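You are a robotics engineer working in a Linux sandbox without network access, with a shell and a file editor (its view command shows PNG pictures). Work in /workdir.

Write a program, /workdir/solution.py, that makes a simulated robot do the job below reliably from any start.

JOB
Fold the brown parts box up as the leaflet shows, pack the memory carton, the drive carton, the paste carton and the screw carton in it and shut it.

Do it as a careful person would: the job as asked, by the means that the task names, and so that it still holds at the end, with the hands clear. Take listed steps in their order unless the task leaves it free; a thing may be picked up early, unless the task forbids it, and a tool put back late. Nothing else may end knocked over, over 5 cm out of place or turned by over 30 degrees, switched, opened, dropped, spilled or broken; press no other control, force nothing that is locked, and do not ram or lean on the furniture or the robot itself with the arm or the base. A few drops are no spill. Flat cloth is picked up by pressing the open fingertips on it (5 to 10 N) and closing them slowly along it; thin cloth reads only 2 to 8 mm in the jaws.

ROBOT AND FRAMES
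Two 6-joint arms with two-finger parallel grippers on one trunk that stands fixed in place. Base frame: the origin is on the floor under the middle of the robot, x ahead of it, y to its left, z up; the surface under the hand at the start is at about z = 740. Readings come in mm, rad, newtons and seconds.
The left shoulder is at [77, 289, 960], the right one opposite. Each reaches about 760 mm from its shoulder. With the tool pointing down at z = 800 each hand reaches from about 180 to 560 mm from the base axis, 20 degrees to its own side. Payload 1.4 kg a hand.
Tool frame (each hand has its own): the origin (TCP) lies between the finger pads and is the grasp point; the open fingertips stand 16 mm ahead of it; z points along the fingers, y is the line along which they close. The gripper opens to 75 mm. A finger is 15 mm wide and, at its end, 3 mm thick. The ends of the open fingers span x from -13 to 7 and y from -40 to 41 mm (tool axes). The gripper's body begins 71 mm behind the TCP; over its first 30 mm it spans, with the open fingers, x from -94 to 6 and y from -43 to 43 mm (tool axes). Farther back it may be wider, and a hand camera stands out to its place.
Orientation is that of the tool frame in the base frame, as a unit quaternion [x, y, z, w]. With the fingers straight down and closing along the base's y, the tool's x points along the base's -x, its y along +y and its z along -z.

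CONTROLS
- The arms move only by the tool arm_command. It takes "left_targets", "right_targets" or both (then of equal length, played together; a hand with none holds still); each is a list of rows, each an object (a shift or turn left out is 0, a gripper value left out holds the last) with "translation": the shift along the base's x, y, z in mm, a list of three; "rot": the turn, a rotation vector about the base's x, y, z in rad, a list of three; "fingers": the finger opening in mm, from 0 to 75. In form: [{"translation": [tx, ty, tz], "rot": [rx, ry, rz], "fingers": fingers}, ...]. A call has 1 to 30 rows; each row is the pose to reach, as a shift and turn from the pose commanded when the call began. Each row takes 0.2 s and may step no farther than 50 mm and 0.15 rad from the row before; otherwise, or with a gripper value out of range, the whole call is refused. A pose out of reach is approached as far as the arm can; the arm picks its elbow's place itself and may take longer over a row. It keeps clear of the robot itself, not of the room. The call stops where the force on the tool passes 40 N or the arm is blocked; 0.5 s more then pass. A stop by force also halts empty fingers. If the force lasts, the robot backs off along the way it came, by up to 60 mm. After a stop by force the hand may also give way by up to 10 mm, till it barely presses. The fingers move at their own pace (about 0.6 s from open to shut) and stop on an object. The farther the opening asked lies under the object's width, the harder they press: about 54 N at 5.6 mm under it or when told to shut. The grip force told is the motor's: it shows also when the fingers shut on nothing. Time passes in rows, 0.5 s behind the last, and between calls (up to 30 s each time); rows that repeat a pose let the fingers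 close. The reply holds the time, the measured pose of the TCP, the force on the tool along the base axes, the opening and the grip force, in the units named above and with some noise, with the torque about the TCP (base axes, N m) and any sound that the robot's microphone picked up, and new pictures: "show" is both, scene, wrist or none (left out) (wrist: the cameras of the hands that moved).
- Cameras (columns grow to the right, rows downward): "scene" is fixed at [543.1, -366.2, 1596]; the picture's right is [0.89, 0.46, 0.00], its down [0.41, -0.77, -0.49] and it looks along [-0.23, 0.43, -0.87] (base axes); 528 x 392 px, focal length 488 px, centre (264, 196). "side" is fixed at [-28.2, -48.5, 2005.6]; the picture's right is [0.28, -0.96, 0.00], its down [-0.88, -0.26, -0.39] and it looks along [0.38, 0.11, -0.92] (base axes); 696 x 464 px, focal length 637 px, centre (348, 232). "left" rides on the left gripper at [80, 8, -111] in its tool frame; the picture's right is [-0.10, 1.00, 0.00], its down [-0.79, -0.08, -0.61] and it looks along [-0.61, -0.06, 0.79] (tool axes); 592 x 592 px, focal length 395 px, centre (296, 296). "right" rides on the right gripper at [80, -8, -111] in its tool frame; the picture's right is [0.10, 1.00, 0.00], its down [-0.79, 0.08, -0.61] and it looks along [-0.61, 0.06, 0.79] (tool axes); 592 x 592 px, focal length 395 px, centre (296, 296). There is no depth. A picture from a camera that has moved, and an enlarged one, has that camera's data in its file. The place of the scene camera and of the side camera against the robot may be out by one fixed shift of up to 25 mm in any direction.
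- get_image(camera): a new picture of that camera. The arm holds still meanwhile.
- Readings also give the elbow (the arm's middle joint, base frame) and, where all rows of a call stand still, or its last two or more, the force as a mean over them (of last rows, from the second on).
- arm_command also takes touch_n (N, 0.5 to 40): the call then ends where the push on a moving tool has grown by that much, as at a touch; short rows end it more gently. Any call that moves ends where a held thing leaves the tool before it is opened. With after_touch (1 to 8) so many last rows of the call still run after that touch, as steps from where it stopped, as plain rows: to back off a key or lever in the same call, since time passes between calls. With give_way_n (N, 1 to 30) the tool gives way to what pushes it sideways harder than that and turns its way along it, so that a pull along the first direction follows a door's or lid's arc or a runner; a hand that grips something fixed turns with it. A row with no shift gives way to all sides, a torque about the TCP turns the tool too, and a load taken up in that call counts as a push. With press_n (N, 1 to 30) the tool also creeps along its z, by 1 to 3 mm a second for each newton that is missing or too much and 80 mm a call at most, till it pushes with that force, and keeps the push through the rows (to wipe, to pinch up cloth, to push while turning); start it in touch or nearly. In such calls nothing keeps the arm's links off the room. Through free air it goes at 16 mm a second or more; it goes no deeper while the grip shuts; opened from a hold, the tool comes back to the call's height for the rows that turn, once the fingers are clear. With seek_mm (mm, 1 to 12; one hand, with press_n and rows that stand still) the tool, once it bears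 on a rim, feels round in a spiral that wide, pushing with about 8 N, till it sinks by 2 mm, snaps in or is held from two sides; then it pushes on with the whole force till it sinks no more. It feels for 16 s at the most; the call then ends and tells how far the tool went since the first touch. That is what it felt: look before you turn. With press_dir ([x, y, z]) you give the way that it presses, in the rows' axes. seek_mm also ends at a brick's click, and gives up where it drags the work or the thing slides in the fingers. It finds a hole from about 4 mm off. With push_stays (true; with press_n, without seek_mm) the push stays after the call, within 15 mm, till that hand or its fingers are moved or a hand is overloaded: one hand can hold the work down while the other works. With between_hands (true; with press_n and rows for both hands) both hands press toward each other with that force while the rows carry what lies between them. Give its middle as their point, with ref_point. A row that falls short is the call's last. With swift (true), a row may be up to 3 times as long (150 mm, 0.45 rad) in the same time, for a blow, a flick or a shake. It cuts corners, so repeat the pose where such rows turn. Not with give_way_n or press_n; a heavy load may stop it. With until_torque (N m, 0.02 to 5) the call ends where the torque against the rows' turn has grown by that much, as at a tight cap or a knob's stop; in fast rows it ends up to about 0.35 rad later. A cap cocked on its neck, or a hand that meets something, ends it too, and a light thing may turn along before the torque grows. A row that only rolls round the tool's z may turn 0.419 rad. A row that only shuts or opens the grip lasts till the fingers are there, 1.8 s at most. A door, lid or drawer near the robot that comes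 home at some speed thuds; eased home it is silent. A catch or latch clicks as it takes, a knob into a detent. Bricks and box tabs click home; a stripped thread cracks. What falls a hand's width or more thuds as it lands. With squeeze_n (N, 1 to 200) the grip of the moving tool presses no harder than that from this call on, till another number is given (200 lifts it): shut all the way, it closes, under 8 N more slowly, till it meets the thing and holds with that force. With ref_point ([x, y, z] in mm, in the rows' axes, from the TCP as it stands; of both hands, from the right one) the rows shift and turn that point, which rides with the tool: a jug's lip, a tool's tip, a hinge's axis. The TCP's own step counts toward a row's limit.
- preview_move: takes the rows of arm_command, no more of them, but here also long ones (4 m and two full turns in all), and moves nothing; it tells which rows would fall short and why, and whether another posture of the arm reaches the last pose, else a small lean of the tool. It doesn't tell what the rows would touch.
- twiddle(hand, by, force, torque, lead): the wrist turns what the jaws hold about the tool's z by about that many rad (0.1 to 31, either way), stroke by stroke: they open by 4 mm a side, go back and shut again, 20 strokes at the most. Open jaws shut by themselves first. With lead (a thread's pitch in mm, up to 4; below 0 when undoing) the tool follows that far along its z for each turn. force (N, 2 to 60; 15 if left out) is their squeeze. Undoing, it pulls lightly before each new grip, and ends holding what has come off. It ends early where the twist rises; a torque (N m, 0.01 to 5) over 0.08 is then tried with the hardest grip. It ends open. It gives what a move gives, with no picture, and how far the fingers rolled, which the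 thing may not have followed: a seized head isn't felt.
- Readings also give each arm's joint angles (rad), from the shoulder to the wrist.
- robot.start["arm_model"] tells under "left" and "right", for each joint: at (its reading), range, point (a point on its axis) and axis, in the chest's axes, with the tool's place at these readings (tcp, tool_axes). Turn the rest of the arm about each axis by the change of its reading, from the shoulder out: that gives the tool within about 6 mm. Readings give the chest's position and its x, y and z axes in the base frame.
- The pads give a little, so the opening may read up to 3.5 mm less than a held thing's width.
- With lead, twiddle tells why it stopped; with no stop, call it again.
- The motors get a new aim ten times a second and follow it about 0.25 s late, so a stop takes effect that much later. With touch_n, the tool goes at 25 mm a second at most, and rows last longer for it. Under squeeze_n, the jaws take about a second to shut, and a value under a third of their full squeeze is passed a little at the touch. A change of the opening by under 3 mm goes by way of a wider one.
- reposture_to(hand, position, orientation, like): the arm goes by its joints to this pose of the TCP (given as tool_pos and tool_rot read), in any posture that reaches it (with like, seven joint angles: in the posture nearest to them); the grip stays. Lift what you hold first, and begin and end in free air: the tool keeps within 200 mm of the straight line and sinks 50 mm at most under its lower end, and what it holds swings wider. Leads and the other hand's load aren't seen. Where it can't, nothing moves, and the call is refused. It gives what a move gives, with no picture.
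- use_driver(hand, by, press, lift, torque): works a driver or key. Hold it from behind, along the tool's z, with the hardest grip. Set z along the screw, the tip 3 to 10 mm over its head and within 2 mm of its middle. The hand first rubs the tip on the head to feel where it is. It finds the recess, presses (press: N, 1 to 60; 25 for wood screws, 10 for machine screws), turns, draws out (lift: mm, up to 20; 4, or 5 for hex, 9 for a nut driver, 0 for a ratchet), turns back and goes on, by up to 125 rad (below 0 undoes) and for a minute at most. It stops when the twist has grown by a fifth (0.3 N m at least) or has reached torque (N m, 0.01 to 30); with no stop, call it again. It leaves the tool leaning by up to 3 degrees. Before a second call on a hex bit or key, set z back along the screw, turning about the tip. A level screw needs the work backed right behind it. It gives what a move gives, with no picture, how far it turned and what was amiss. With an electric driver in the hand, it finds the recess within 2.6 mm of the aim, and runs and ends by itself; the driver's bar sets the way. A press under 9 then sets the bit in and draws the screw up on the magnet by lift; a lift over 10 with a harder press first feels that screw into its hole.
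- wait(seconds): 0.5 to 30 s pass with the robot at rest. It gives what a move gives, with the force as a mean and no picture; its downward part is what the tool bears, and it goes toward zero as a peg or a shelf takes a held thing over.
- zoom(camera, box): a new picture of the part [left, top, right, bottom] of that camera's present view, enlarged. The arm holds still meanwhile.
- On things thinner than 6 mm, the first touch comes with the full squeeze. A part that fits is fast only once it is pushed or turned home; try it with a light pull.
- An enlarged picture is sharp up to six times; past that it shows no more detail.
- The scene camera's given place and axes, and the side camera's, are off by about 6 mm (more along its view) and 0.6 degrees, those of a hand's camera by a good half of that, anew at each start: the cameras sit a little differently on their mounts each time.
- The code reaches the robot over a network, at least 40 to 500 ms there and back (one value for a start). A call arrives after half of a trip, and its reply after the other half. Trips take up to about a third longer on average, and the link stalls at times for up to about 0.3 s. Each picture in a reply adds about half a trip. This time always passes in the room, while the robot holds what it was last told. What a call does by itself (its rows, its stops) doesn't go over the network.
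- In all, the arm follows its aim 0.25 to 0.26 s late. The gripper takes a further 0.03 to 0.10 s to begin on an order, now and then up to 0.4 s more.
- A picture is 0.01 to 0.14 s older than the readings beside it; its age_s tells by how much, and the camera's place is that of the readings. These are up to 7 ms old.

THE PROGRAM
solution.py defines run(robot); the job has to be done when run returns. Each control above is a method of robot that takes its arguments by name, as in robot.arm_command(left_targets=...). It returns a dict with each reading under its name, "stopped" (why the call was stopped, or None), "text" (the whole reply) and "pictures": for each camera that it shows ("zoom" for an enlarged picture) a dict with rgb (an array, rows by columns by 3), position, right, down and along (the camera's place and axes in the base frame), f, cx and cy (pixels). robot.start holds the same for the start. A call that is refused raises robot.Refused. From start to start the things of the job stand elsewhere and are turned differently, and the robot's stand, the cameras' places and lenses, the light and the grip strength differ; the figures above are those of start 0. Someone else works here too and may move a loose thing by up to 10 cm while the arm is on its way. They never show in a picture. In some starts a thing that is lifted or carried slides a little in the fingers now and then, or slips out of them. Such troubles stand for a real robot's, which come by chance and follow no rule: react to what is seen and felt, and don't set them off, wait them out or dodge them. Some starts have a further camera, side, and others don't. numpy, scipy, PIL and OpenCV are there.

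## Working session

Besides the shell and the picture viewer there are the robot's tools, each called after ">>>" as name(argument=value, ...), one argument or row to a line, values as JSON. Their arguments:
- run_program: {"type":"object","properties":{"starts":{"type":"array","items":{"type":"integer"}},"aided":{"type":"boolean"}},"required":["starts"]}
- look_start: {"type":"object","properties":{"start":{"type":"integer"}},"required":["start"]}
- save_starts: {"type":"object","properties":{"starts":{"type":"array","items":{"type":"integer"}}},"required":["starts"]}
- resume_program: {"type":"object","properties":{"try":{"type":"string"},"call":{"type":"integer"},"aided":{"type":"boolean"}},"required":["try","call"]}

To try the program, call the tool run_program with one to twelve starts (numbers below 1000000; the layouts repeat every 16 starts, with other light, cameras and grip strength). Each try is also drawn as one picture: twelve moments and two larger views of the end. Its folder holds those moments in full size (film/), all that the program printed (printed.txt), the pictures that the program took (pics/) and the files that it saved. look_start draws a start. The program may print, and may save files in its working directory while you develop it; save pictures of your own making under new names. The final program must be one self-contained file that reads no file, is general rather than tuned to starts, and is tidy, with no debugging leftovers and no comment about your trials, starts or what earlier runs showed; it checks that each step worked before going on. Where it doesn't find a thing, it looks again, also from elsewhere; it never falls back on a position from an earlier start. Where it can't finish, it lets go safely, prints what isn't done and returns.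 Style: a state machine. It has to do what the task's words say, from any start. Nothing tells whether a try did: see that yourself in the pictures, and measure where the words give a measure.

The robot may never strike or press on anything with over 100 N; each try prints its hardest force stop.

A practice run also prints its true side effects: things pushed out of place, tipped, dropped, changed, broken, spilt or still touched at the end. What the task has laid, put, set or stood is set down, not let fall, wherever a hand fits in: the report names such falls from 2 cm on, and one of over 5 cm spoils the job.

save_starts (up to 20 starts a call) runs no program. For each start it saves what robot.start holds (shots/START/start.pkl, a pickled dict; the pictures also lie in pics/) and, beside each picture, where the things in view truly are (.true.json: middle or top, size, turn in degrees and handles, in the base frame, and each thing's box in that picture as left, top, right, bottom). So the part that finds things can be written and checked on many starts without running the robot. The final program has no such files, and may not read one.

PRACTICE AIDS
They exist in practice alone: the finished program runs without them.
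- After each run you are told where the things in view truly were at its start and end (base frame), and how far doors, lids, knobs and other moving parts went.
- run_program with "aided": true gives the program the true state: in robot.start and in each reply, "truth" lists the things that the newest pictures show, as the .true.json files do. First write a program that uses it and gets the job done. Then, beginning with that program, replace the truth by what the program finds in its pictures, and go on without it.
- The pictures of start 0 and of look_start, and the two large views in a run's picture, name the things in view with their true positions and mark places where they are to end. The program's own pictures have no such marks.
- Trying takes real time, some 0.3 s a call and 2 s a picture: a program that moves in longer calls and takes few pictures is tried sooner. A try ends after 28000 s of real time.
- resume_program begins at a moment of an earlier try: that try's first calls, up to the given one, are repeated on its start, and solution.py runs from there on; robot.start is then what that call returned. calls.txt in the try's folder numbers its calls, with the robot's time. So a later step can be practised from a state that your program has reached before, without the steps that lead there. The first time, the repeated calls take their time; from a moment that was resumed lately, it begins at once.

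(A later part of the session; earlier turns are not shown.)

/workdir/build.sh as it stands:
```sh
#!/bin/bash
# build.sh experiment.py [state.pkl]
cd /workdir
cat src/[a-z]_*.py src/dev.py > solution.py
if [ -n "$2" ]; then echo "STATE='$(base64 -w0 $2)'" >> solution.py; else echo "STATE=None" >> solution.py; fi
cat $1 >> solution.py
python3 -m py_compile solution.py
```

View /workdir/runs/073_start54/film.png

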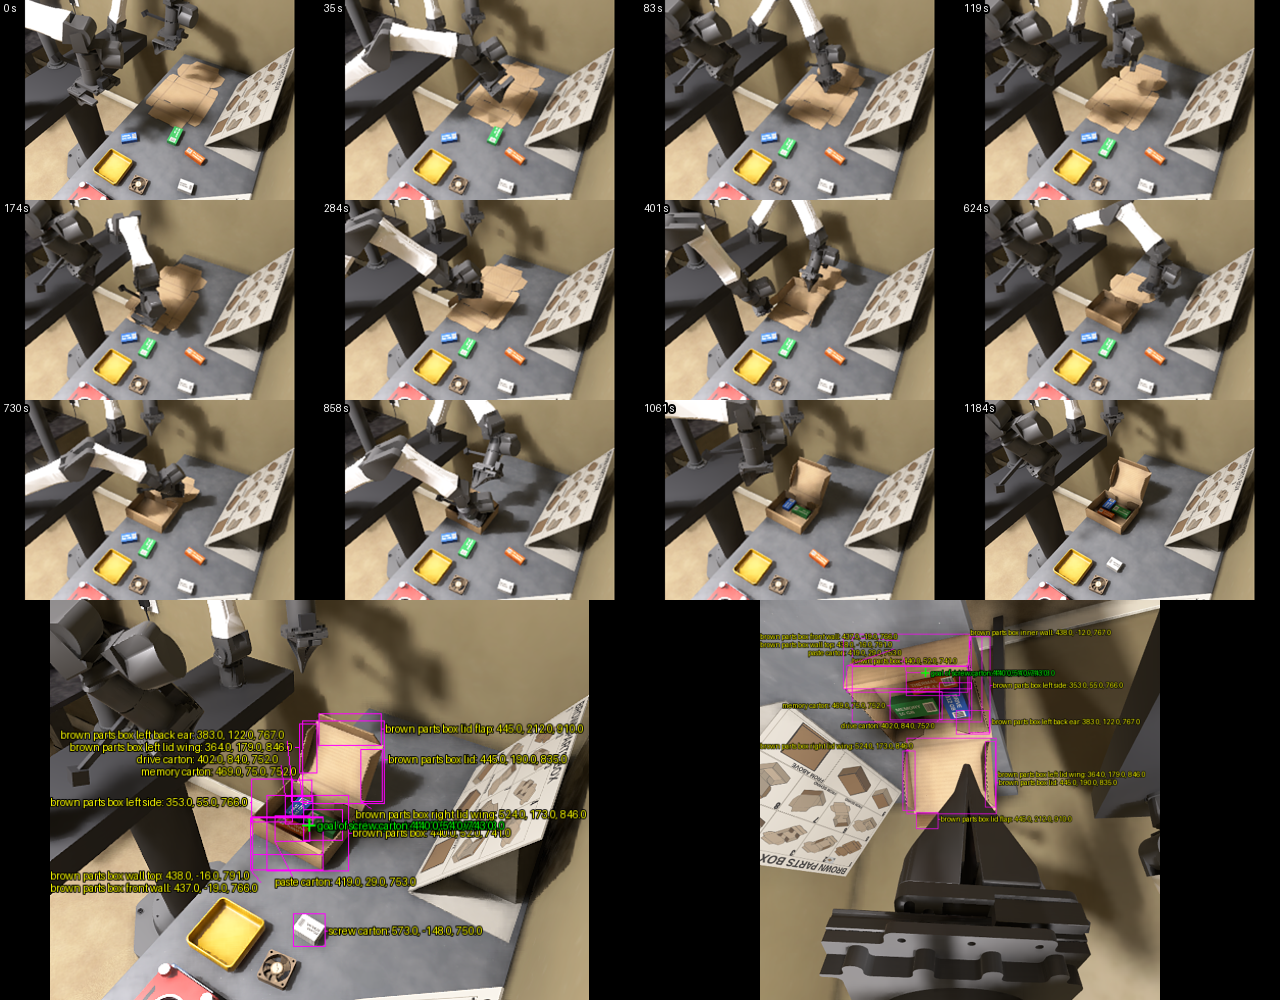

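```bash
cd /workdir && wc -l src/*.py exp/aid.py && cat go.sh ed.py sum.sh seg.sh
```

```text
   143 src/a_geometry.py
   260 src/b_arm.py
    84 src/c_view.py
   263 src/d_box.py
    74 src/dev.py
   174 src/e_fit.py
   150 src/f_table.py
   140 src/g_eyes.py
   376 src/h_fold.py
   213 src/i_pack.py
   126 src/j_job.py
    60 exp/aid.py
  2063 total
#!/bin/bash
# [STOP=goal] [PEEK=goal] go.sh [runPrefix stateN]
cd /workdir; (echo "STOP='$STOP'; PEEK='$PEEK'"; cat exp/aid.py) > exp/x.py; ./build.sh exp/x.py ${1:+$(ls runs/$1*/state_$2.pkl)}
def sub(f,a,b,n=1):
    p='/workdir/'+(f if '/' in f else 'src/'+[x for x in __import__('os').listdir('/workdir/src') if x.startswith(f)][0]); s=open(p).read()
    assert s.count(a)>=1,('missing',f,a[:60]); assert n==0 or s.count(a)==n,('count',s.count(a),a[:60])
    open(p,'w').write(s.replace(a,b))
def cut(f,a,z,b):
    """replace from a up to (not including) z"""
    p='/workdir/'+(f if '/' in f else 'src/'+[x for x in __import__('os').listdir('/workdir/src') if x.startswith(f)][0]); s=open(p).read()
    assert s.count(a)==1,('count',s.count(a),a[:60]); i=s.index(a); k=s.index(z,i+len(a)) if z else len(s)
    open(p,'w').write(s[:i]+b+s[k:])
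#!/bin/bash
# compact summary of a batch: sum.sh 069 [from call]
cd /workdir; python3 - $@ <<'P'
import sys,glob,re
first=int(sys.argv[2]) if len(sys.argv)>2 else 0
for r in sorted(glob.glob(f'runs/{sys.argv[1]}*/log.txt')):
    print('==',r.split('/')[1],end=' '); old={}; t=0; n=0; last=''; Q=[]
    for l in open(r):
        m=re.match(r'#(\d+) (\d+)s (.*) -> \[(.*?)\] (.*)',l)
        if m:
            n=int(m[1]); a=dict(x.split('=') for x in m[5].split() if '=' in x); p=[float(x) for x in m[4].split()]; tr=dict(x.split('~') for x in m[5].split() if '~' in x)
            ch=[f'{k}{a.get(k,0)}'+(f'~{tr[k]}' if k in tr else '') for k in {**a,**old,**tr} if k not in'p@t' and (abs(int(a.get(k,0))-int(old.get(k,0)))>3 or k in tr and abs(int(tr[k])-int(old.get('t',{}).get(k,999)))>2)]
            if max(abs(x-y)*w for x,y,w in zip(p,old.get('p',(0,0,0)),(1,1,2)))>4: ch.append('@%.0f,%.0f,%.0f'%tuple(p))
            if '@' in tr: ch.append('~'+tr['@'])
            old=dict(a,p=p,t=tr); t=m[2]; Q+=re.findall(r' q(\S+)',l)
            if n>=first: print(f"{m[1]}{m[3][:2]}:{','.join(ch)}",end=' ')
        elif n>=first and (l.startswith(('While','Not done','The box','   !','mem')) or 'Error' in l):
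            s=re.sub('While trying to .*?:','W:',l.strip())[:80 if l[0]!='N' else 40]
            if s[-30:]!=last: print('['+s+']',end=' ')
            last=s[-30:]
    print(t,'s q',min(Q,default=0),max(Q,default=0))
P
#!/bin/bash
awk -v a=$2 -v b=$3 '{n=$1; gsub(/[#!]/,"",n); if(n+0>=a&&n+0<=b) print}' /workdir/runs/$1/log.txt | cut -c1-150
```

```bash
cd /workdir && cat src/a_geometry.py src/b_arm.py
```

```text
"""Fold the brown parts box, pack the four cartons in it and shut it.

Lengths are in mm and angles in degrees, except joint angles and rotation vectors (rad).
A pose is a 4 x 4 matrix. "World" is the base frame with the table top at z = TABLE_Z.
"""
import math
import re
from collections import namedtuple
from contextlib import contextmanager, suppress
from functools import lru_cache, partial

import cv2
import numpy as np
from scipy.spatial import cKDTree
from scipy.spatial.transform import Rotation

TABLE_Z = 740.0
TIP = 16.0  # the fingertips stand this far ahead of the TCP
FINGERTIPS = (0.0, 0.0, TIP)
HANDS = ("left", "right")
OTHER = {"left": "right", "right": "left"}
X, Y, Z = np.eye(3)
DOWN = np.diag([-1.0, 1.0, -1.0])


class Trouble(Exception):
    """A step could not be done or did not have its effect."""


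# ---------------------------------------------------------------- geometry

def vec(*values):
    return np.array(values, float)


def unit(v):
    v = np.asarray(v, float)
    return v / (np.linalg.norm(v, axis=-1, keepdims=True) + 1e-12)


def sind(angle):
    return np.sin(np.radians(angle))


def cosd(angle):
    return np.cos(np.radians(angle))


def wrap(angle, period=360.0):
    return (angle + period / 2) % period - period / 2


def from_rotvec(v):
    return cv2.Rodrigues(np.array(v, float))[0]


def to_rotvec(rot):
    return Rotation.from_matrix(rot).as_rotvec()


def angle_of(m):
    return math.degrees(math.acos(max(-1.0, min(1.0, (np.trace(m[:3, :3]) - 1) / 2))))


def turn(axis, angle):
    return from_rotvec(unit(axis) * np.radians(angle))


def pose(position=(0, 0, 0), rot=np.eye(3)):
    m = np.eye(4)
    m[:3, :3] = rot
    m[:3, 3] = position
    return m


def inverse(m):
    return pose(-m[:3, :3].T @ m[:3, 3], m[:3, :3].T)


def apply(m, points):
    return np.asarray(points, float) @ m[:3, :3].T + m[:3, 3]


def about(point, rot):
    """The pose that turns space by rot about a point."""
    point = np.asarray(point, float)
    return pose(point - rot @ point, rot)


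def nudge(six):
    """A pose from a shift and a rotation vector in degrees."""
    return pose(six[:3], from_rotvec(np.radians(six[3:6])))


def six_of(m):
    return np.r_[m[:3, 3], np.degrees(cv2.Rodrigues(m[:3, :3])[0].ravel())]


def on_table(x, y, yaw):
    return pose((x, y, TABLE_Z), turn(Z, yaw))


def heading(v):
    return float(np.degrees(np.arctan2(v[1], v[0])))


def level(angle):
    """The level unit vector of a heading."""
    return vec(cosd(angle), sind(angle), 0)


def blend(a, b, share):
    rot = from_rotvec(share * to_rotvec(b[:3, :3] @ a[:3, :3].T)) @ a[:3, :3]
    return pose(a[:3, 3] + share * (b[:3, 3] - a[:3, 3]), rot)


def attitude(yaw, lean=0.0, toward=0.0):
    """Fingers down, turned by yaw, then leant so that they point toward a heading."""
    return turn(vec(sind(toward), -cosd(toward), 0), lean) @ turn(Z, yaw) @ DOWN


def astride(outward, camera, lean=0.0, inward=0.0):
    """Fingers that close along the heading outward, with the camera to its left (1) or right (-1).

    They point toward the camera's side by lean, and against the heading by inward.
    """
    return turn(level(outward + 90), inward) @ attitude(outward - 90 * camera, lean, outward + 90 * camera)


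def tip_at(point, rot, spot=FINGERTIPS):
    """The tool pose that puts a spot of the tool (by default the fingertips) on a point."""
    return pose(np.asarray(point, float) - rot @ np.asarray(spot, float), rot)


def block(xs, ys, zs):
    return np.array([(x, y, z) for x in xs for y in ys for z in zs], float)


def jacobian(function, x, step=0.01):
    value = function(x)
    return value, np.array([(function(x + step * e) - value) / step for e in np.eye(len(x))]).T


# ---------------------------------------------------------------- arms

class Arm:
    """Kinematics of one arm, and how its true pose differs from the one that it reads."""

    JOINTS = [0, 1, 3, 4, 5, 6]
    # Spread of the errors: joint offsets, base shift, camera mount, sag under the arm's weight.
    SPREAD = vec(0.7, 0.7, 0.7, 3, 3, 3, 20, 20, 12, 3, 3, 6, 0.4, 0.4, 0.4, 0.5, 0.5, 0.5)
    STIFFNESS = vec(350, 400, 330, 13, 13.5, 9)  # of the joints, N m / rad
    SHOULDER, UPPER, FORE, CRANK, WRIST = 20.0, 264.0, 252.3, 0.2402, 73.9
    HAND = vec(44.0, 0.0, 166.3)  # the TCP as seen from the middle of the wrist
    WALL = 412.0  # the wrist goes no farther left than this, where the room's wall may be near

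    def __init__(self, side, start):
        model = start["arm_model"][side]
        points = np.array(model["point"]) + start["chest position"]
        self.side = side
        self.base = np.round(vec(*points[0, :2], points[1, 2]))
        self.limits = np.array(model["range"])[self.JOINTS]
        self.errors = np.zeros(len(self.SPREAD))
        self.note(start)
        self.home = self.commanded = self.reading
        self.opening = self.width
        self.unsure = False  # a call that is cut short leaves the commanded pose a little in doubt
        self.mount = inverse(self.reading) @ camera_pose(start["pictures"][side])

    def note(self, reply):
        side = self.side
        self.reading = pose(reply[side + "_tool_pos"],
                            Rotation.from_quat(reply[side + "_tool_rot"]).as_matrix())
        self.force = np.array(reply[side + "_force"])
        self.width = reply[side + "_grip_width"]
        self.posture = list(reply[side + "_joint angles"])

    def skeleton(self, q):
        """The places of shoulder, elbow, wrist pitch and wrist, and the tool's pose."""
        out = vec(math.cos(q[0]), -math.sin(q[0]), 0)
        across = vec(-out[1], out[0], 0)
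        pitch = q[1] + q[2] + q[3]
        points = [self.base + self.SHOULDER * out]
        for length, angle in ((self.UPPER, q[1]), (self.FORE, q[1] + q[2] - self.CRANK), (self.WRIST, pitch)):
            link = math.sin(angle) * out + math.cos(angle) * Z
            points.append(points[-1] + length * link)
        x = math.cos(pitch) * out - math.sin(pitch) * Z
        y = math.sin(q[4]) * across + math.cos(q[4]) * link
        z = math.sin(q[4]) * link - math.cos(q[4]) * across
        rot = np.array([math.cos(q[5]) * x - math.sin(q[5]) * y, math.sin(q[5]) * x + math.cos(q[5]) * y, z]).T
        return np.array(points), pose(points[-1] + rot @ self.HAND, rot)

    def forward(self, q):
        return self.skeleton(q)[1]

    def joints(self, tool):
        """Joint angles for a tool pose; beyond its reach the arm is stretched out."""
        x, _, z = tool[:3, :3].T
        wrist = apply(tool, -self.HAND) - self.base
        out = unit(wrist * (1, 1, 0))
        pitch = math.atan2(z @ out, z[2]) % (2 * np.pi)
        ahead = wrist @ out - self.SHOULDER - self.WRIST * math.sin(pitch)
        up = wrist[2] - self.WRIST * math.cos(pitch)
        bend = (ahead ** 2 + up ** 2 - self.UPPER ** 2 - self.FORE ** 2) / (2 * self.UPPER * self.FORE)
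        bend = math.acos(max(-1.0, min(1.0, bend)))
        lift = math.atan2(ahead, up) - math.atan2(self.FORE * math.sin(bend),
                                                  self.UPPER + self.FORE * math.cos(bend))
        unrolled = math.cos(pitch) * out - math.sin(pitch) * Z
        return vec(-math.atan2(out[1], out[0]), lift, bend + self.CRANK, pitch - lift - bend - self.CRANK,
                   math.acos(max(-1.0, min(1.0, z[0] * out[1] - z[1] * out[0]))),
                   math.atan2(tool[:3, 1] @ unrolled, x @ unrolled))

    def offsets(self, q, errors):
        hand = (self.WRIST + 36 * math.sin(q[4])) * math.sin(q[1] + q[2] + q[3])
        fore = hand + self.FORE * math.sin(q[1] + q[2] - self.CRANK)
        levers = vec((fore + self.UPPER * math.sin(q[1])) / 400, fore / 300, hand / 150)
        return np.radians(errors[:6] + vec(0, *(errors[15:18] * levers), 0, 0))

    def true_pose(self, q, errors=None):
        """Where the tool truly is when the joints read q."""
        errors = self.errors if errors is None else errors
        return pose(errors[6:9]) @ self.forward(q + self.offsets(q, errors))

    def joints_for(self, target):
        """The joint readings that put the tool at a true pose."""
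        q = self.joints(pose(-self.errors[6:9]) @ target)
        return q - self.offsets(q - np.radians(self.errors[:6]), self.errors)

    def room(self, target):
        """How far the joints stay from their ends at a true pose; below 0 it is out of reach."""
        read = self.joints_for(target)
        both = np.array([read, read + self.offsets(read, self.errors)])
        return min((both - self.limits[:, 0]).min(), (self.limits[:, 1] - both).min(), both[:, 2].min() - 0.42,
                   (self.WALL - apply(target, -self.HAND)[1]) / 200)

    def slopes(self, q, spot):
        """How a spot of the tool moves with each joint."""
        return jacobian(lambda angles: apply(self.forward(angles), spot), q + self.offsets(q, self.errors), 1e-4)[1]

    def pushing(self, target, force, spot=FINGERTIPS):
        """The pose to ask for so that a spot of the tool, held up at target, pushes with a force."""
        q = self.joints_for(target)
        return self.true_pose(q + np.asarray(force, float) @ self.slopes(q, spot) / 1000 / self.STIFFNESS)

    @property
    def actual(self):
        return self.true_pose(self.joints(self.reading))

    @property
    def aim(self):
        return self.true_pose(self.joints(self.commanded))


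class Rig:
    """Moves the hands through true poses and takes the pictures."""

    def __init__(self, robot):
        self.robot = robot
        self.arms = {side: Arm(side, robot.start) for side in HANDS}
        self.scene = robot.start["pictures"]["scene"]
        self.clicks = 0

    def rows(self, ways, step, swing):
        """Cut ways into rows of (pose as read, opening). A waypoint is a pose, an opening or both."""
        arms = self.arms
        now = {side: (arms[side].aim, arms[side].opening) for side in ways}
        rows = {side: [] for side in ways}
        for index in range(max(map(len, ways.values()))):
            goals, count = {}, 1
            for side, way in ways.items():
                target, opening = now[side]
                point = way[index] if index < len(way) else ()
                for item in point if isinstance(point, tuple) else (point,):
                    if np.ndim(item):
                        target = item
                    else:
                        opening = float(item)
                goals[side] = target, opening
                change = inverse(now[side][0]) @ target
                count = max(count, np.linalg.norm(change[:3, 3]) / step, angle_of(change) / swing)
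            count = math.ceil(count - 1e-6)
            for side, (target, opening) in goals.items():
                for k in range(1, count + 1):
                    between = blend(now[side][0], target, k / count)
                    if arms[side].room(between) < min(0.0, arms[side].room(now[side][0]) - 1e-3):
                        raise Trouble(f"the {side} hand can't reach {np.round(target[:3, 3])}")
                    rows[side].append((arms[side].forward(arms[side].joints_for(between)), opening))
            now = goals
        return rows

    def move(self, ways, step=35.0, swing=7.5, rest=0, laden=False, **options):
        """Play the hands' ways together, and repeat the last row rest times.

        Card that springs off a finger ends a call as if a load were lost; unless the hand is
        laden, the move then goes on.
        """
        rows = self.rows(ways, step, swing)
        rows = {side: way + way[-1:] * rest for side, way in rows.items()}
        left = len(next(iter(rows.values())))
        standing = {side: (arm.commanded, arm.opening) for side, arm in self.arms.items()}
        while left:
            played, slipped = self.send({side: way[-left:][:30] for side, way in rows.items()}, options)
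            left -= played
            if slipped and laden:
                raise Trouble("the load left the fingers")
            if slipped:
                left = max(left, 1)
                rows = {side: rows.get(side, [standing[side]] * left) for side in HANDS}

    def send(self, rows, options):
        """One call. Returns how many rows were played, and whether something left the fingers."""
        call = dict(options)
        for side, way in rows.items():
            origin = self.arms[side].commanded
            call[side + "_targets"] = [
                {"translation": (target[:3, 3] - origin[:3, 3]).tolist(),
                 "rot": to_rotvec(target[:3, :3] @ origin[:3, :3].T).tolist(),
                 "fingers": float(np.clip(opening, 0, 75))} for target, opening in way]
        reply = self.robot.arm_command(**call)
        self.clicks += reply["text"].count("click")
        slip = re.search(r"row (\d+).*left the tool", reply["text"])
        whole = not reply["stopped"] and "out of reach" not in reply["text"]
        for side, arm in self.arms.items():
            before = arm.reading
            arm.note(reply)
            if side in rows:
                arm.commanded, arm.opening = rows[side][-1]
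            if reply["stopped"] or (side in rows and not whole):
                arm.commanded, arm.unsure = arm.reading if side in rows else before, True
        if not (whole or slip):
            raise Trouble(f"a move of the {' and '.join(rows)} hand was cut short")
        return min(len(way), int(slip[1]) if slip else 30), bool(slip)

    def settle(self, side):
        """In free air, make the commanded pose known again by naming it outright."""
        arm = self.arms[side]
        reply = self.robot.reposture_to(hand=side, position=arm.commanded[:3, 3].tolist(), like=arm.posture,
                                        orientation=Rotation.from_matrix(arm.commanded[:3, :3]).as_quat().tolist())
        arm.note(reply)
        arm.unsure = False

    def wait(self, seconds):
        reply = self.robot.wait(seconds=seconds)
        for arm in self.arms.values():
            arm.note(reply)

    def lift(self, side, height):
        """Ease off and go straight up from where the hand has got to."""
        now = self.arms[side].actual
        self.move({side: [now, self.raised(side, now, height)]}, step=12)

    def raised(self, side, low, height):
        """A pose that much higher, leant outward as far as the arm needs to reach it."""
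        arm, high = self.arms[side], pose(height * Z) @ low
        axis = np.cross(high[:3, 3] - arm.base, Z)
        for lean in sorted(range(-24, 40, 3), key=abs):
            leant = about(apply(high, FINGERTIPS), turn(axis, lean)) @ high
            if arm.room(leant) >= min(0.05, arm.room(low)):
                return leant
        return high

    def swing_way(self, side, begin, end):
        """Poses from one to another with the joints turning evenly, the tips no lower than the ends."""
        arm = self.arms[side]
        first, last = arm.joints_for(begin), arm.joints_for(end)
        lowest = min(apply(begin, FINGERTIPS)[2], apply(end, FINGERTIPS)[2])
        for count in range(1, 90):
            way = [arm.true_pose(q) for q in np.linspace(first, last, count + 1)]
            changes = [inverse(a) @ b for a, b in zip(way, way[1:])]
            if all(np.linalg.norm(c[:3, 3]) < 33 and angle_of(c) < 7.4 for c in changes):
                break
        raised = [pose(Z * max(0.0, lowest - apply(p, FINGERTIPS)[2])) @ p for p in way]
        return [a if arm.room(a) >= 0 else b for a, b in zip(raised, way)][1:]

    def travel(self, side, target, opening=None, height=75.0):
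        """Rise to a height over the table, cross over and come down to a pose in free air."""
        arm = self.arms[side]
        begin, end = (self.raised(side, low, max(0.0, TABLE_Z + height - apply(low, FINGERTIPS)[2]))
                      for low in (arm.aim, target))
        opening = arm.opening if opening is None else opening
        way = [begin] + [(p, opening) for p in self.swing_way(side, begin, end)] + [target]
        self.move({side: way})

    def hand_view(self, side):
        arm = self.arms[side]
        picture = self.robot.get_image(camera=side)["pictures"][side]
        arm.reading = camera_pose(picture) @ inverse(arm.mount)
        view = View(picture, arm.actual @ arm.mount @ nudge(arm.errors[9:15]), side)
        view.hide_robot(self.arms)
        return view

    def scene_view(self, centre, size):
        """An enlarged part of the scene camera's picture, size high around a point."""
        where, whole = camera_pose(self.scene), vec(*self.scene["rgb"].shape[1::-1])
        pixel, depth = View(self.scene, where).project(centre)
        half = whole / 2 * min(1.0, size * self.scene["f"] / depth / whole[1])
        pixel = np.clip(pixel, half, whole - half)
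        box = [int(round(v)) for v in (*(pixel - half), *(pixel + half))]
        view = View(self.robot.zoom(camera="scene", box=box)["pictures"]["zoom"], where)
        view.hide_robot(self.arms)
        return view
```

```bash
cd /workdir && cat src/c_view.py src/d_box.py
```

```text
# ---------------------------------------------------------------- pictures

def camera_pose(picture):
    axes = np.c_[picture["right"], picture["down"], picture["along"]]
    return pose(picture["position"], Rotation.from_matrix(axes).as_matrix())


def gripper_solids(width):
    """Convex pieces of a gripper in its tool frame; the last two are its motor and its camera."""
    sections = ((16, -5, 3), (-8, -28, 7), (-36, -56, 18), (-48, -94, 23), (-62, -94, 23))
    solids = []
    for sign in (-1, 1):
        rings = [block((back, 6.5), (sign * width / 2, sign * (width / 2 + thick)), (z,))
                 for z, back, thick in sections]
        solids += [np.r_[a, b] for a, b in zip(rings, rings[1:])]
    reach = max(43, width / 2 + 23)
    return solids + [block((-94, 6), (-reach, reach), (-66, -57)), block((-94, 6), (-43, 43), (-82, -62)),
                     block((-74, -15), (-29, 29), (-185, -82)), block((-15, 100), (-20, 20), (-130, -100))]


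class View:
    """A picture with the true pose of its camera."""

    def __init__(self, picture, where, side=None):
        self.rgb = picture["rgb"]
        self.pose = where
        self.side = side
        self.f = picture["f"]
        self.centre = vec(picture["cx"], picture["cy"]) - 0.5
        self.smooth = cv2.GaussianBlur(self.rgb.astype(np.float32), (0, 0), 0.7)
        red, _, blue = cv2.split(self.smooth)
        self.brown = (red - blue) / (red + blue + 20)
        self.clear = np.ones(self.rgb.shape[:2], np.uint8)

    def project(self, points):
        """Pixels and depths of world points."""
        return self.project_local(apply(inverse(self.pose), points))

    def project_local(self, points):
        depth = points[..., 2]
        return self.centre + self.f * points[..., :2] / np.maximum(depth, 5.0)[..., None], depth

    def on_level(self, pixels, z):
        """The world points at height z that these pixels show."""
        pixels = (np.asarray(pixels, float) - self.centre) / self.f
        rays = np.concatenate([pixels, np.ones_like(pixels[..., :1])], -1) @ self.pose[:3, :3].T
        return self.pose[:3, 3] + rays * ((z - self.pose[2, 3]) / np.minimum(rays[..., 2:], -1e-3))

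    def hide_robot(self, arms):
        """Mark the pixels that the arms cover."""
        for side, arm in arms.items():
            own, tool = side == self.side, arm.actual
            solids = [apply(tool, solid) for solid in gripper_solids(arm.width)]
            if own:
                solids = solids[:-2]
            else:
                joints = arm.skeleton(arm.joints(tool))[0]
                ball = block((-32, 32), (-32, 32), (-32, 32))
                solids += [np.r_[a + ball, b + ball] for a, b in zip(joints, joints[1:])]
            for solid in solids:
                pixels, depth = self.project(solid)
                if (depth > 15).sum() > 2:
                    hull = cv2.convexHull(np.clip(pixels[depth > 15], -9000, 9000).astype(np.int32))
                    cv2.fillConvexPoly(self.clear, hull, 0)
                    rim = (4 if own else 8) * self.f / max(depth.mean(), 100)
                    cv2.polylines(self.clear, [hull], True, 0, int(rim) + 1)

    @staticmethod
    def sample(image, pixels, border=cv2.BORDER_REPLICATE):
        grid = np.asarray(pixels, np.float32)
        flat = grid.reshape(len(grid), -1, 2)
        values = cv2.remap(image, flat[..., 0], flat[..., 1], cv2.INTER_LINEAR, borderMode=border)
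        return values.reshape(grid.shape[:-1] + image.shape[2:])

    def shows(self, points):
        pixels, depth = self.project(points)
        return (depth > 25) & (self.sample(self.clear, pixels, cv2.BORDER_CONSTANT) > 0)

    def from_above(self, image, xs, ys, z):
        """An image laid out on a level grid (rows along y), and where the grid is in view."""
        grid = np.stack([*np.meshgrid(xs, ys), np.full((len(ys), len(xs)), z)], -1)
        return self.sample(image, self.project(grid)[0]), self.shows(grid)


# ---------------------------------------------------------------- the box

CARD = 3.0  # thickness of the board


def mirrored(half):
    return half + [(-u, v) for u, v in reversed(half)]


def die_cut():
    """The panels as name: (parent, point on the crease, axis that folds it up, outline).

    The box frame has its origin under the middle of the floor, x toward the right side and
    y toward the lid.
    """
    panels = {
        "floor": (None, None, None, mirrored([(86.7, -71.5), (86.7, 71.5)])),
        "front wall": ("floor", (0, -71.5), -X, mirrored([(86.2, -120.5), (86.2, -71.5)])),
        "wall top": ("front wall", (0, -120.5), -X, mirrored([(82.5, -127.5), (82.5, -120.5)])),
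        "inner wall": ("wall top", (0, -127.5), -X, mirrored(
            [(29, -172.7), (31, -175.8), (63, -175.8), (65, -172.7), (80.5, -172.7), (82.5, -127.5)])),
        "back wall": ("floor", (0, 71.5), X, mirrored([(86.4, 71.5), (86.4, 121)])),
        "lid": ("back wall", (0, 121), X, mirrored([(81.5, 121), (81.5, 253)])),
        "lid flap": ("lid", (0, 253), X, mirrored([(76.5, 253), (65.5, 294)])),
    }
    for side, s in (("left", -1), ("right", 1)):
        ear = [(89.5, 68), (134, 68), (134, 104.5), (123.5, 125), (89.5, 125)]
        wing = [(81.5, 128), (92, 131), (101, 138.5), (113, 153), (122.5, 173), (122.5, 231), (81.5, 246)]
        for name, parent, crease, axis, outline in (
                ("side", "floor", (86.7, 0), -s * Y, [(86.7, -68), (135.5, -68), (135.5, 68), (86.7, 68)]),
                ("front ear", side + " side", (0, -68), -X, [(u, -v) for u, v in reversed(ear)]),
                ("back ear", side + " side", (0, 68), X, ear),
                ("lid wing", "lid", (81.5, 0), -s * Y, wing)):
            panels[f"{side} {name}"] = (parent, (s * crease[0], crease[1]), axis,
                                        [(s * u, v) for u, v in outline[::s]])
    return panels


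PANELS = die_cut()
SLOTS = [[(a, -62), (b, -62), (b, -66.5), (a, -66.5)] for a, b in ((29, 65.5), (-65.5, -29))]


def borne_by(name):
    """A panel and all those that hang on it."""
    return [name] + [other for child, panel in PANELS.items() if panel[0] == name for other in borne_by(child)]


def cut_edges(spacing=4.0):
    """Points along the blank's cut edges: place, outward normal and panel of each."""
    points, normals, owners = [], [], []
    for name, (_, _, _, outline) in PANELS.items():
        creases = [(vec(*at), axis[:2]) for other, (parent, at, axis, _) in PANELS.items()
                   if parent and name in (other, parent)]
        for ring in [outline] + (SLOTS if name == "floor" else []):
            for a, b in zip(np.array(ring, float), np.roll(np.array(ring, float), -1, 0)):
                length, along = np.linalg.norm(b - a), unit(b - a)
                out = vec(along[1], -along[0])
                if length < 8 or any(abs(out @ axis) + abs((a - at) @ out) < 0.01 for at, axis in creases):
                    continue
                for distance in np.linspace(3, length - 3, max(2, int(length / spacing))):
                    points.append((*(a + distance * along), 0))
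                    normals.append((*out, 0))
                    owners.append(name)
    return np.array(points), np.array(normals), np.array(owners)


EDGE_POINTS, EDGE_NORMALS, EDGE_OWNERS = cut_edges()


def panel_poses(angles):
    """For each panel, the pose that takes its points on the flat blank into the box frame."""
    poses = {"floor": np.eye(4)}
    for name, (parent, crease, axis, _) in PANELS.items():
        if parent:
            fold = from_rotvec(axis * np.radians(angles.get(name, 0.0)))
            poses[name] = poses[parent] @ about((*crease, CARD / 2), fold)
    return poses


def panel_map():
    """A picture of the flat blank, at two cells to the mm, that holds each panel's number."""
    picture = np.full((1024, 600), -1, np.int8)
    for number, (_, _, _, outline) in enumerate(PANELS.values()):
        cv2.fillPoly(picture, [np.round(2 * np.array(outline) + (300, 400)).astype(np.int32)], number)
    return picture


PANEL_MAP = panel_map()


def panel_at(points):
    """The numbers of the panels under points of the flat blank, or -1."""
    return PANEL_MAP[np.clip(2 * points[..., 1] + 400.5, 0, 1023).astype(int),
                     np.clip(2 * points[..., 0] + 300.5, 0, 599).astype(int)]


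def on_panel(name, points):
    return panel_at(points) == list(PANELS).index(name)


class Box:
    """Where the box is (x, y, yaw), and how far each of its creases is bent."""

    def __init__(self):
        self.place = None
        self.bench = None  # where it has to be for the present work
        self.angles = {name: 0.0 for name in PANELS if name != "floor"}
        self.loose = set()  # the panels that may have moved since they lay flat
        self.locked = False

    @property
    def pose(self):
        return on_table(*self.place)

    @property
    def curl(self):
        """How far the inner wall is turned against the front wall."""
        return self.angles["wall top"] + self.angles["inner wall"]

    def lock(self):
        """With the tabs in their slots, the front wall and the sides can't move any more."""
        fixed = {name: 90.0 for name in PANELS if "front" in name or "side" in name}
        fixed.update({"wall top": 81.0, "inner wall": 98.0})
        self.angles.update(fixed)
        self.loose -= set(fixed)
        self.locked = True

    def corners(self):
        """For each panel, the corners of its outline in the box frame."""
        return {name: apply(panel, [(u, v, CARD / 2) for u, v in PANELS[name][3]])
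                for name, panel in panel_poses(self.angles).items()}

    def cloud(self):
        """Points all over the panels, in the box frame."""
        flat = block(np.arange(-135, 136, 3), np.arange(-174, 295, 3), (CARD / 2,))
        return np.concatenate([apply(panel, flat[on_panel(name, flat)]) for name, panel in panel_poses(self.angles).items()])

    def is_at_bench(self, slack=1.0):
        return bool((np.abs(self.place - self.bench) < slack * vec(6, 9, 3)).all())

    def clearance(self, side):
        """The height at which a hand passes over the box. The right one stays in front of the lid."""
        return max(75.0, *(corners[:, 2].max() + 24 for name, corners in self.corners().items()
                           if side == "left" or "lid" not in name))


def match_blank(view, centre, reach, yaws, cell=4.0):
    """Where the flat blank's outline fits a picture best: (score, x, y, yaw)."""
    half = int(330 / cell)
    span = np.arange(-half - int(reach / cell), half + int(reach / cell) + 1) * cell
    brown, seen = view.from_above(view.brown, centre[0] + span, centre[1] + span, TABLE_Z + CARD)
    brown = cv2.GaussianBlur(np.clip(brown, -0.1, 0.3), (0, 0), 1.5)
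    seen = cv2.erode(seen.astype(np.uint8), np.ones((5, 5), np.uint8))
    slope = np.dstack([cv2.Sobel(brown, cv2.CV_32F, 1, 0), cv2.Sobel(brown, cv2.CV_32F, 0, 1)])
    slope *= seen[..., None]
    best = (-np.inf,)
    for yaw in yaws:
        shape = np.zeros((2 * half + 1,) * 2, np.float32)
        for _, _, _, outline in PANELS.values():
            corners = np.array(outline) @ turn(Z, yaw)[:2, :2].T / cell + half
            cv2.fillPoly(shape, [np.round(corners).astype(np.int32)], 1.0)
        pattern = np.dstack([cv2.Sobel(shape, cv2.CV_32F, 1, 0), cv2.Sobel(shape, cv2.CV_32F, 0, 1)])
        _, score, _, (column, row) = cv2.minMaxLoc(cv2.matchTemplate(slope, pattern, cv2.TM_CCORR))
        best = max(best, (score, centre[0] + span[column + half], centre[1] + span[row + half], yaw))
    return best


def sight_blank(view, guess, searches=(24, 16, 12, 8, 6, 4, 4)):
    """Fit the flat blank's edges. Returns its pose in the camera's frame, the weight matrix of
    that pose (for a nudge of the camera) and how many edge points agree with it."""
    seen = inverse(view.pose) @ guess
    for search in searches:
        points = EDGE_POINTS.copy()
        points[((inverse(seen)[:3, 3] - points) * EDGE_NORMALS).sum(1) < 0, 2] = CARD
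        local = apply(seen, points)
        pixels, depth = view.project_local(local)
        along = view.project_local(apply(seen, points + np.cross(EDGE_NORMALS, Z)))[0] - pixels
        across = unit(np.c_[along[:, 1], -along[:, 0]])
        steps = np.arange(-search - 1, search + 1.1, 0.5)
        profile = view.sample(view.brown, pixels[:, None] + steps[:, None] * across[:, None])
        drop, steps = profile[:, :-4] - profile[:, 4:], steps[2:-2]
        pick = (drop * (1 - 0.4 * np.abs(steps) / search)).argmax(1)
        found = pixels + across * steps[pick, None]
        use = ((depth > 30) & (drop[np.arange(len(pick)), pick] > 0.06)
               & (view.sample(view.clear, found, cv2.BORDER_CONSTANT) > 0))
        if use.sum() < 20:
            return seen, np.zeros((6, 6)), 0

        def misses(six):
            moved = view.project_local(apply(nudge(six), local[use]))[0]
            return ((moved - found[use]) * across[use]).sum(1)

        six = np.zeros(6)
        for _ in range(5):
            miss, slope = jacobian(misses, six)
            weighted = slope.T / (1 + (6 * miss / search) ** 2)
            six -= np.linalg.solve(weighted @ slope + 0.02 * np.eye(6), weighted @ miss)
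        seen = nudge(six) @ seen
    good = np.abs(miss) < 1.2
    spread = 4 * np.linalg.inv(slope[good].T @ slope[good] + 1e-4 * np.eye(6))
    spread += np.diag(vec(0.8, 0.8, 0.8, 0.2, 0.2, 0.2) ** 2)
    return seen, np.linalg.cholesky(np.linalg.inv(spread)).T, int(good.sum())


def finger_peaks(width):
    """The points of the two fingers that stand highest in the hand's picture."""
    return block((4.5,), (-width / 2 - 2, width / 2 + 2), (17.0,))


def sight_fingers(arm, views):
    """The rays to the open fingers' peaks, which stay dark in all pictures, or None."""
    light = np.max([view.smooth[..., 0] for view in views], axis=0)
    view, peaks = views[0], []
    expected = view.project_local(apply(inverse(arm.mount), finger_peaks(arm.width)))[0]
    for pixel in expected:
        corner = np.round(pixel - (45, 40)).astype(int)
        patch = light[corner[1]:corner[1] + 85, corner[0]:corner[0] + 90]
        behind, finger = np.median(patch[:40]), np.percentile(patch[-12:], 6)
        dark = (patch < 0.45 * behind + 0.55 * finger).astype(np.uint8)
        _, labels, stats, _ = cv2.connectedComponentsWithStats(dark)
        if behind < 1.4 * finger or len(stats) < 2:
            return None
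        rows, columns = np.nonzero(labels == 1 + stats[1:, cv2.CC_STAT_AREA].argmax())
        peaks.append(corner + vec(columns[rows <= rows.min() + 2].mean(), rows.min() - 0.5))
    shifts = peaks - expected
    if np.abs(shifts).max() > 34 or (np.abs(shifts[0] - shifts[1]) > (36, 7)).any():
        return None
    return (peaks - view.centre) / view.f


def calibrate(arms, sightings, fingers, place):
    """Find both arms' errors from what the hands saw. Returns the flat blank's place, and how
    far each sighting is from agreeing with it."""
    count = len(Arm.SPREAD)

    def split(x):
        return {side: x[3 + i * count:3 + (i + 1) * count] * Arm.SPREAD for i, side in enumerate(HANDS)}

    def misses(x):
        errors, blank, out = split(x), on_table(*x[:3]), [x[3:], (x[:3] - place) / 100]
        for side, arm in arms.items():
            out.append((arm.true_pose(arm.joints(arm.home), errors[side]) - arm.home)[:3, 3] / 5)
        for side, width, rays in fingers:
            peaks = apply(inverse(arms[side].mount @ nudge(errors[side][9:15])), finger_peaks(width))
            out.append((peaks[:, :2] / peaks[:, 2:] - rays).ravel() / vec(0.002, 0.005, 0.002, 0.005))
        for side, q, seen, weight in sightings:
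            arm, error = arms[side], errors[side]
            gap = inverse(arm.true_pose(q, error) @ arm.mount @ nudge(error[9:15])) @ blank @ inverse(seen)
            out.append(weight @ six_of(gap))
        return np.concatenate(out)

    x = np.concatenate([place] + [arms[side].errors / Arm.SPREAD for side in HANDS])
    first = len(x) + 6 + 4 * len(fingers)
    for tolerance in (100, 10, 4, 4):
        miss, slope = jacobian(misses, x)
        size = np.linalg.norm(miss[first:].reshape(-1, 6), axis=1)
        weighted = slope.T * np.r_[np.ones(first), np.repeat(1 / (1 + (size / tolerance) ** 2), 6)]
        x = x - np.linalg.solve(weighted @ slope, weighted @ miss)
    for side, errors in split(x).items():
        arms[side].errors = errors
    return x[:3], size
```

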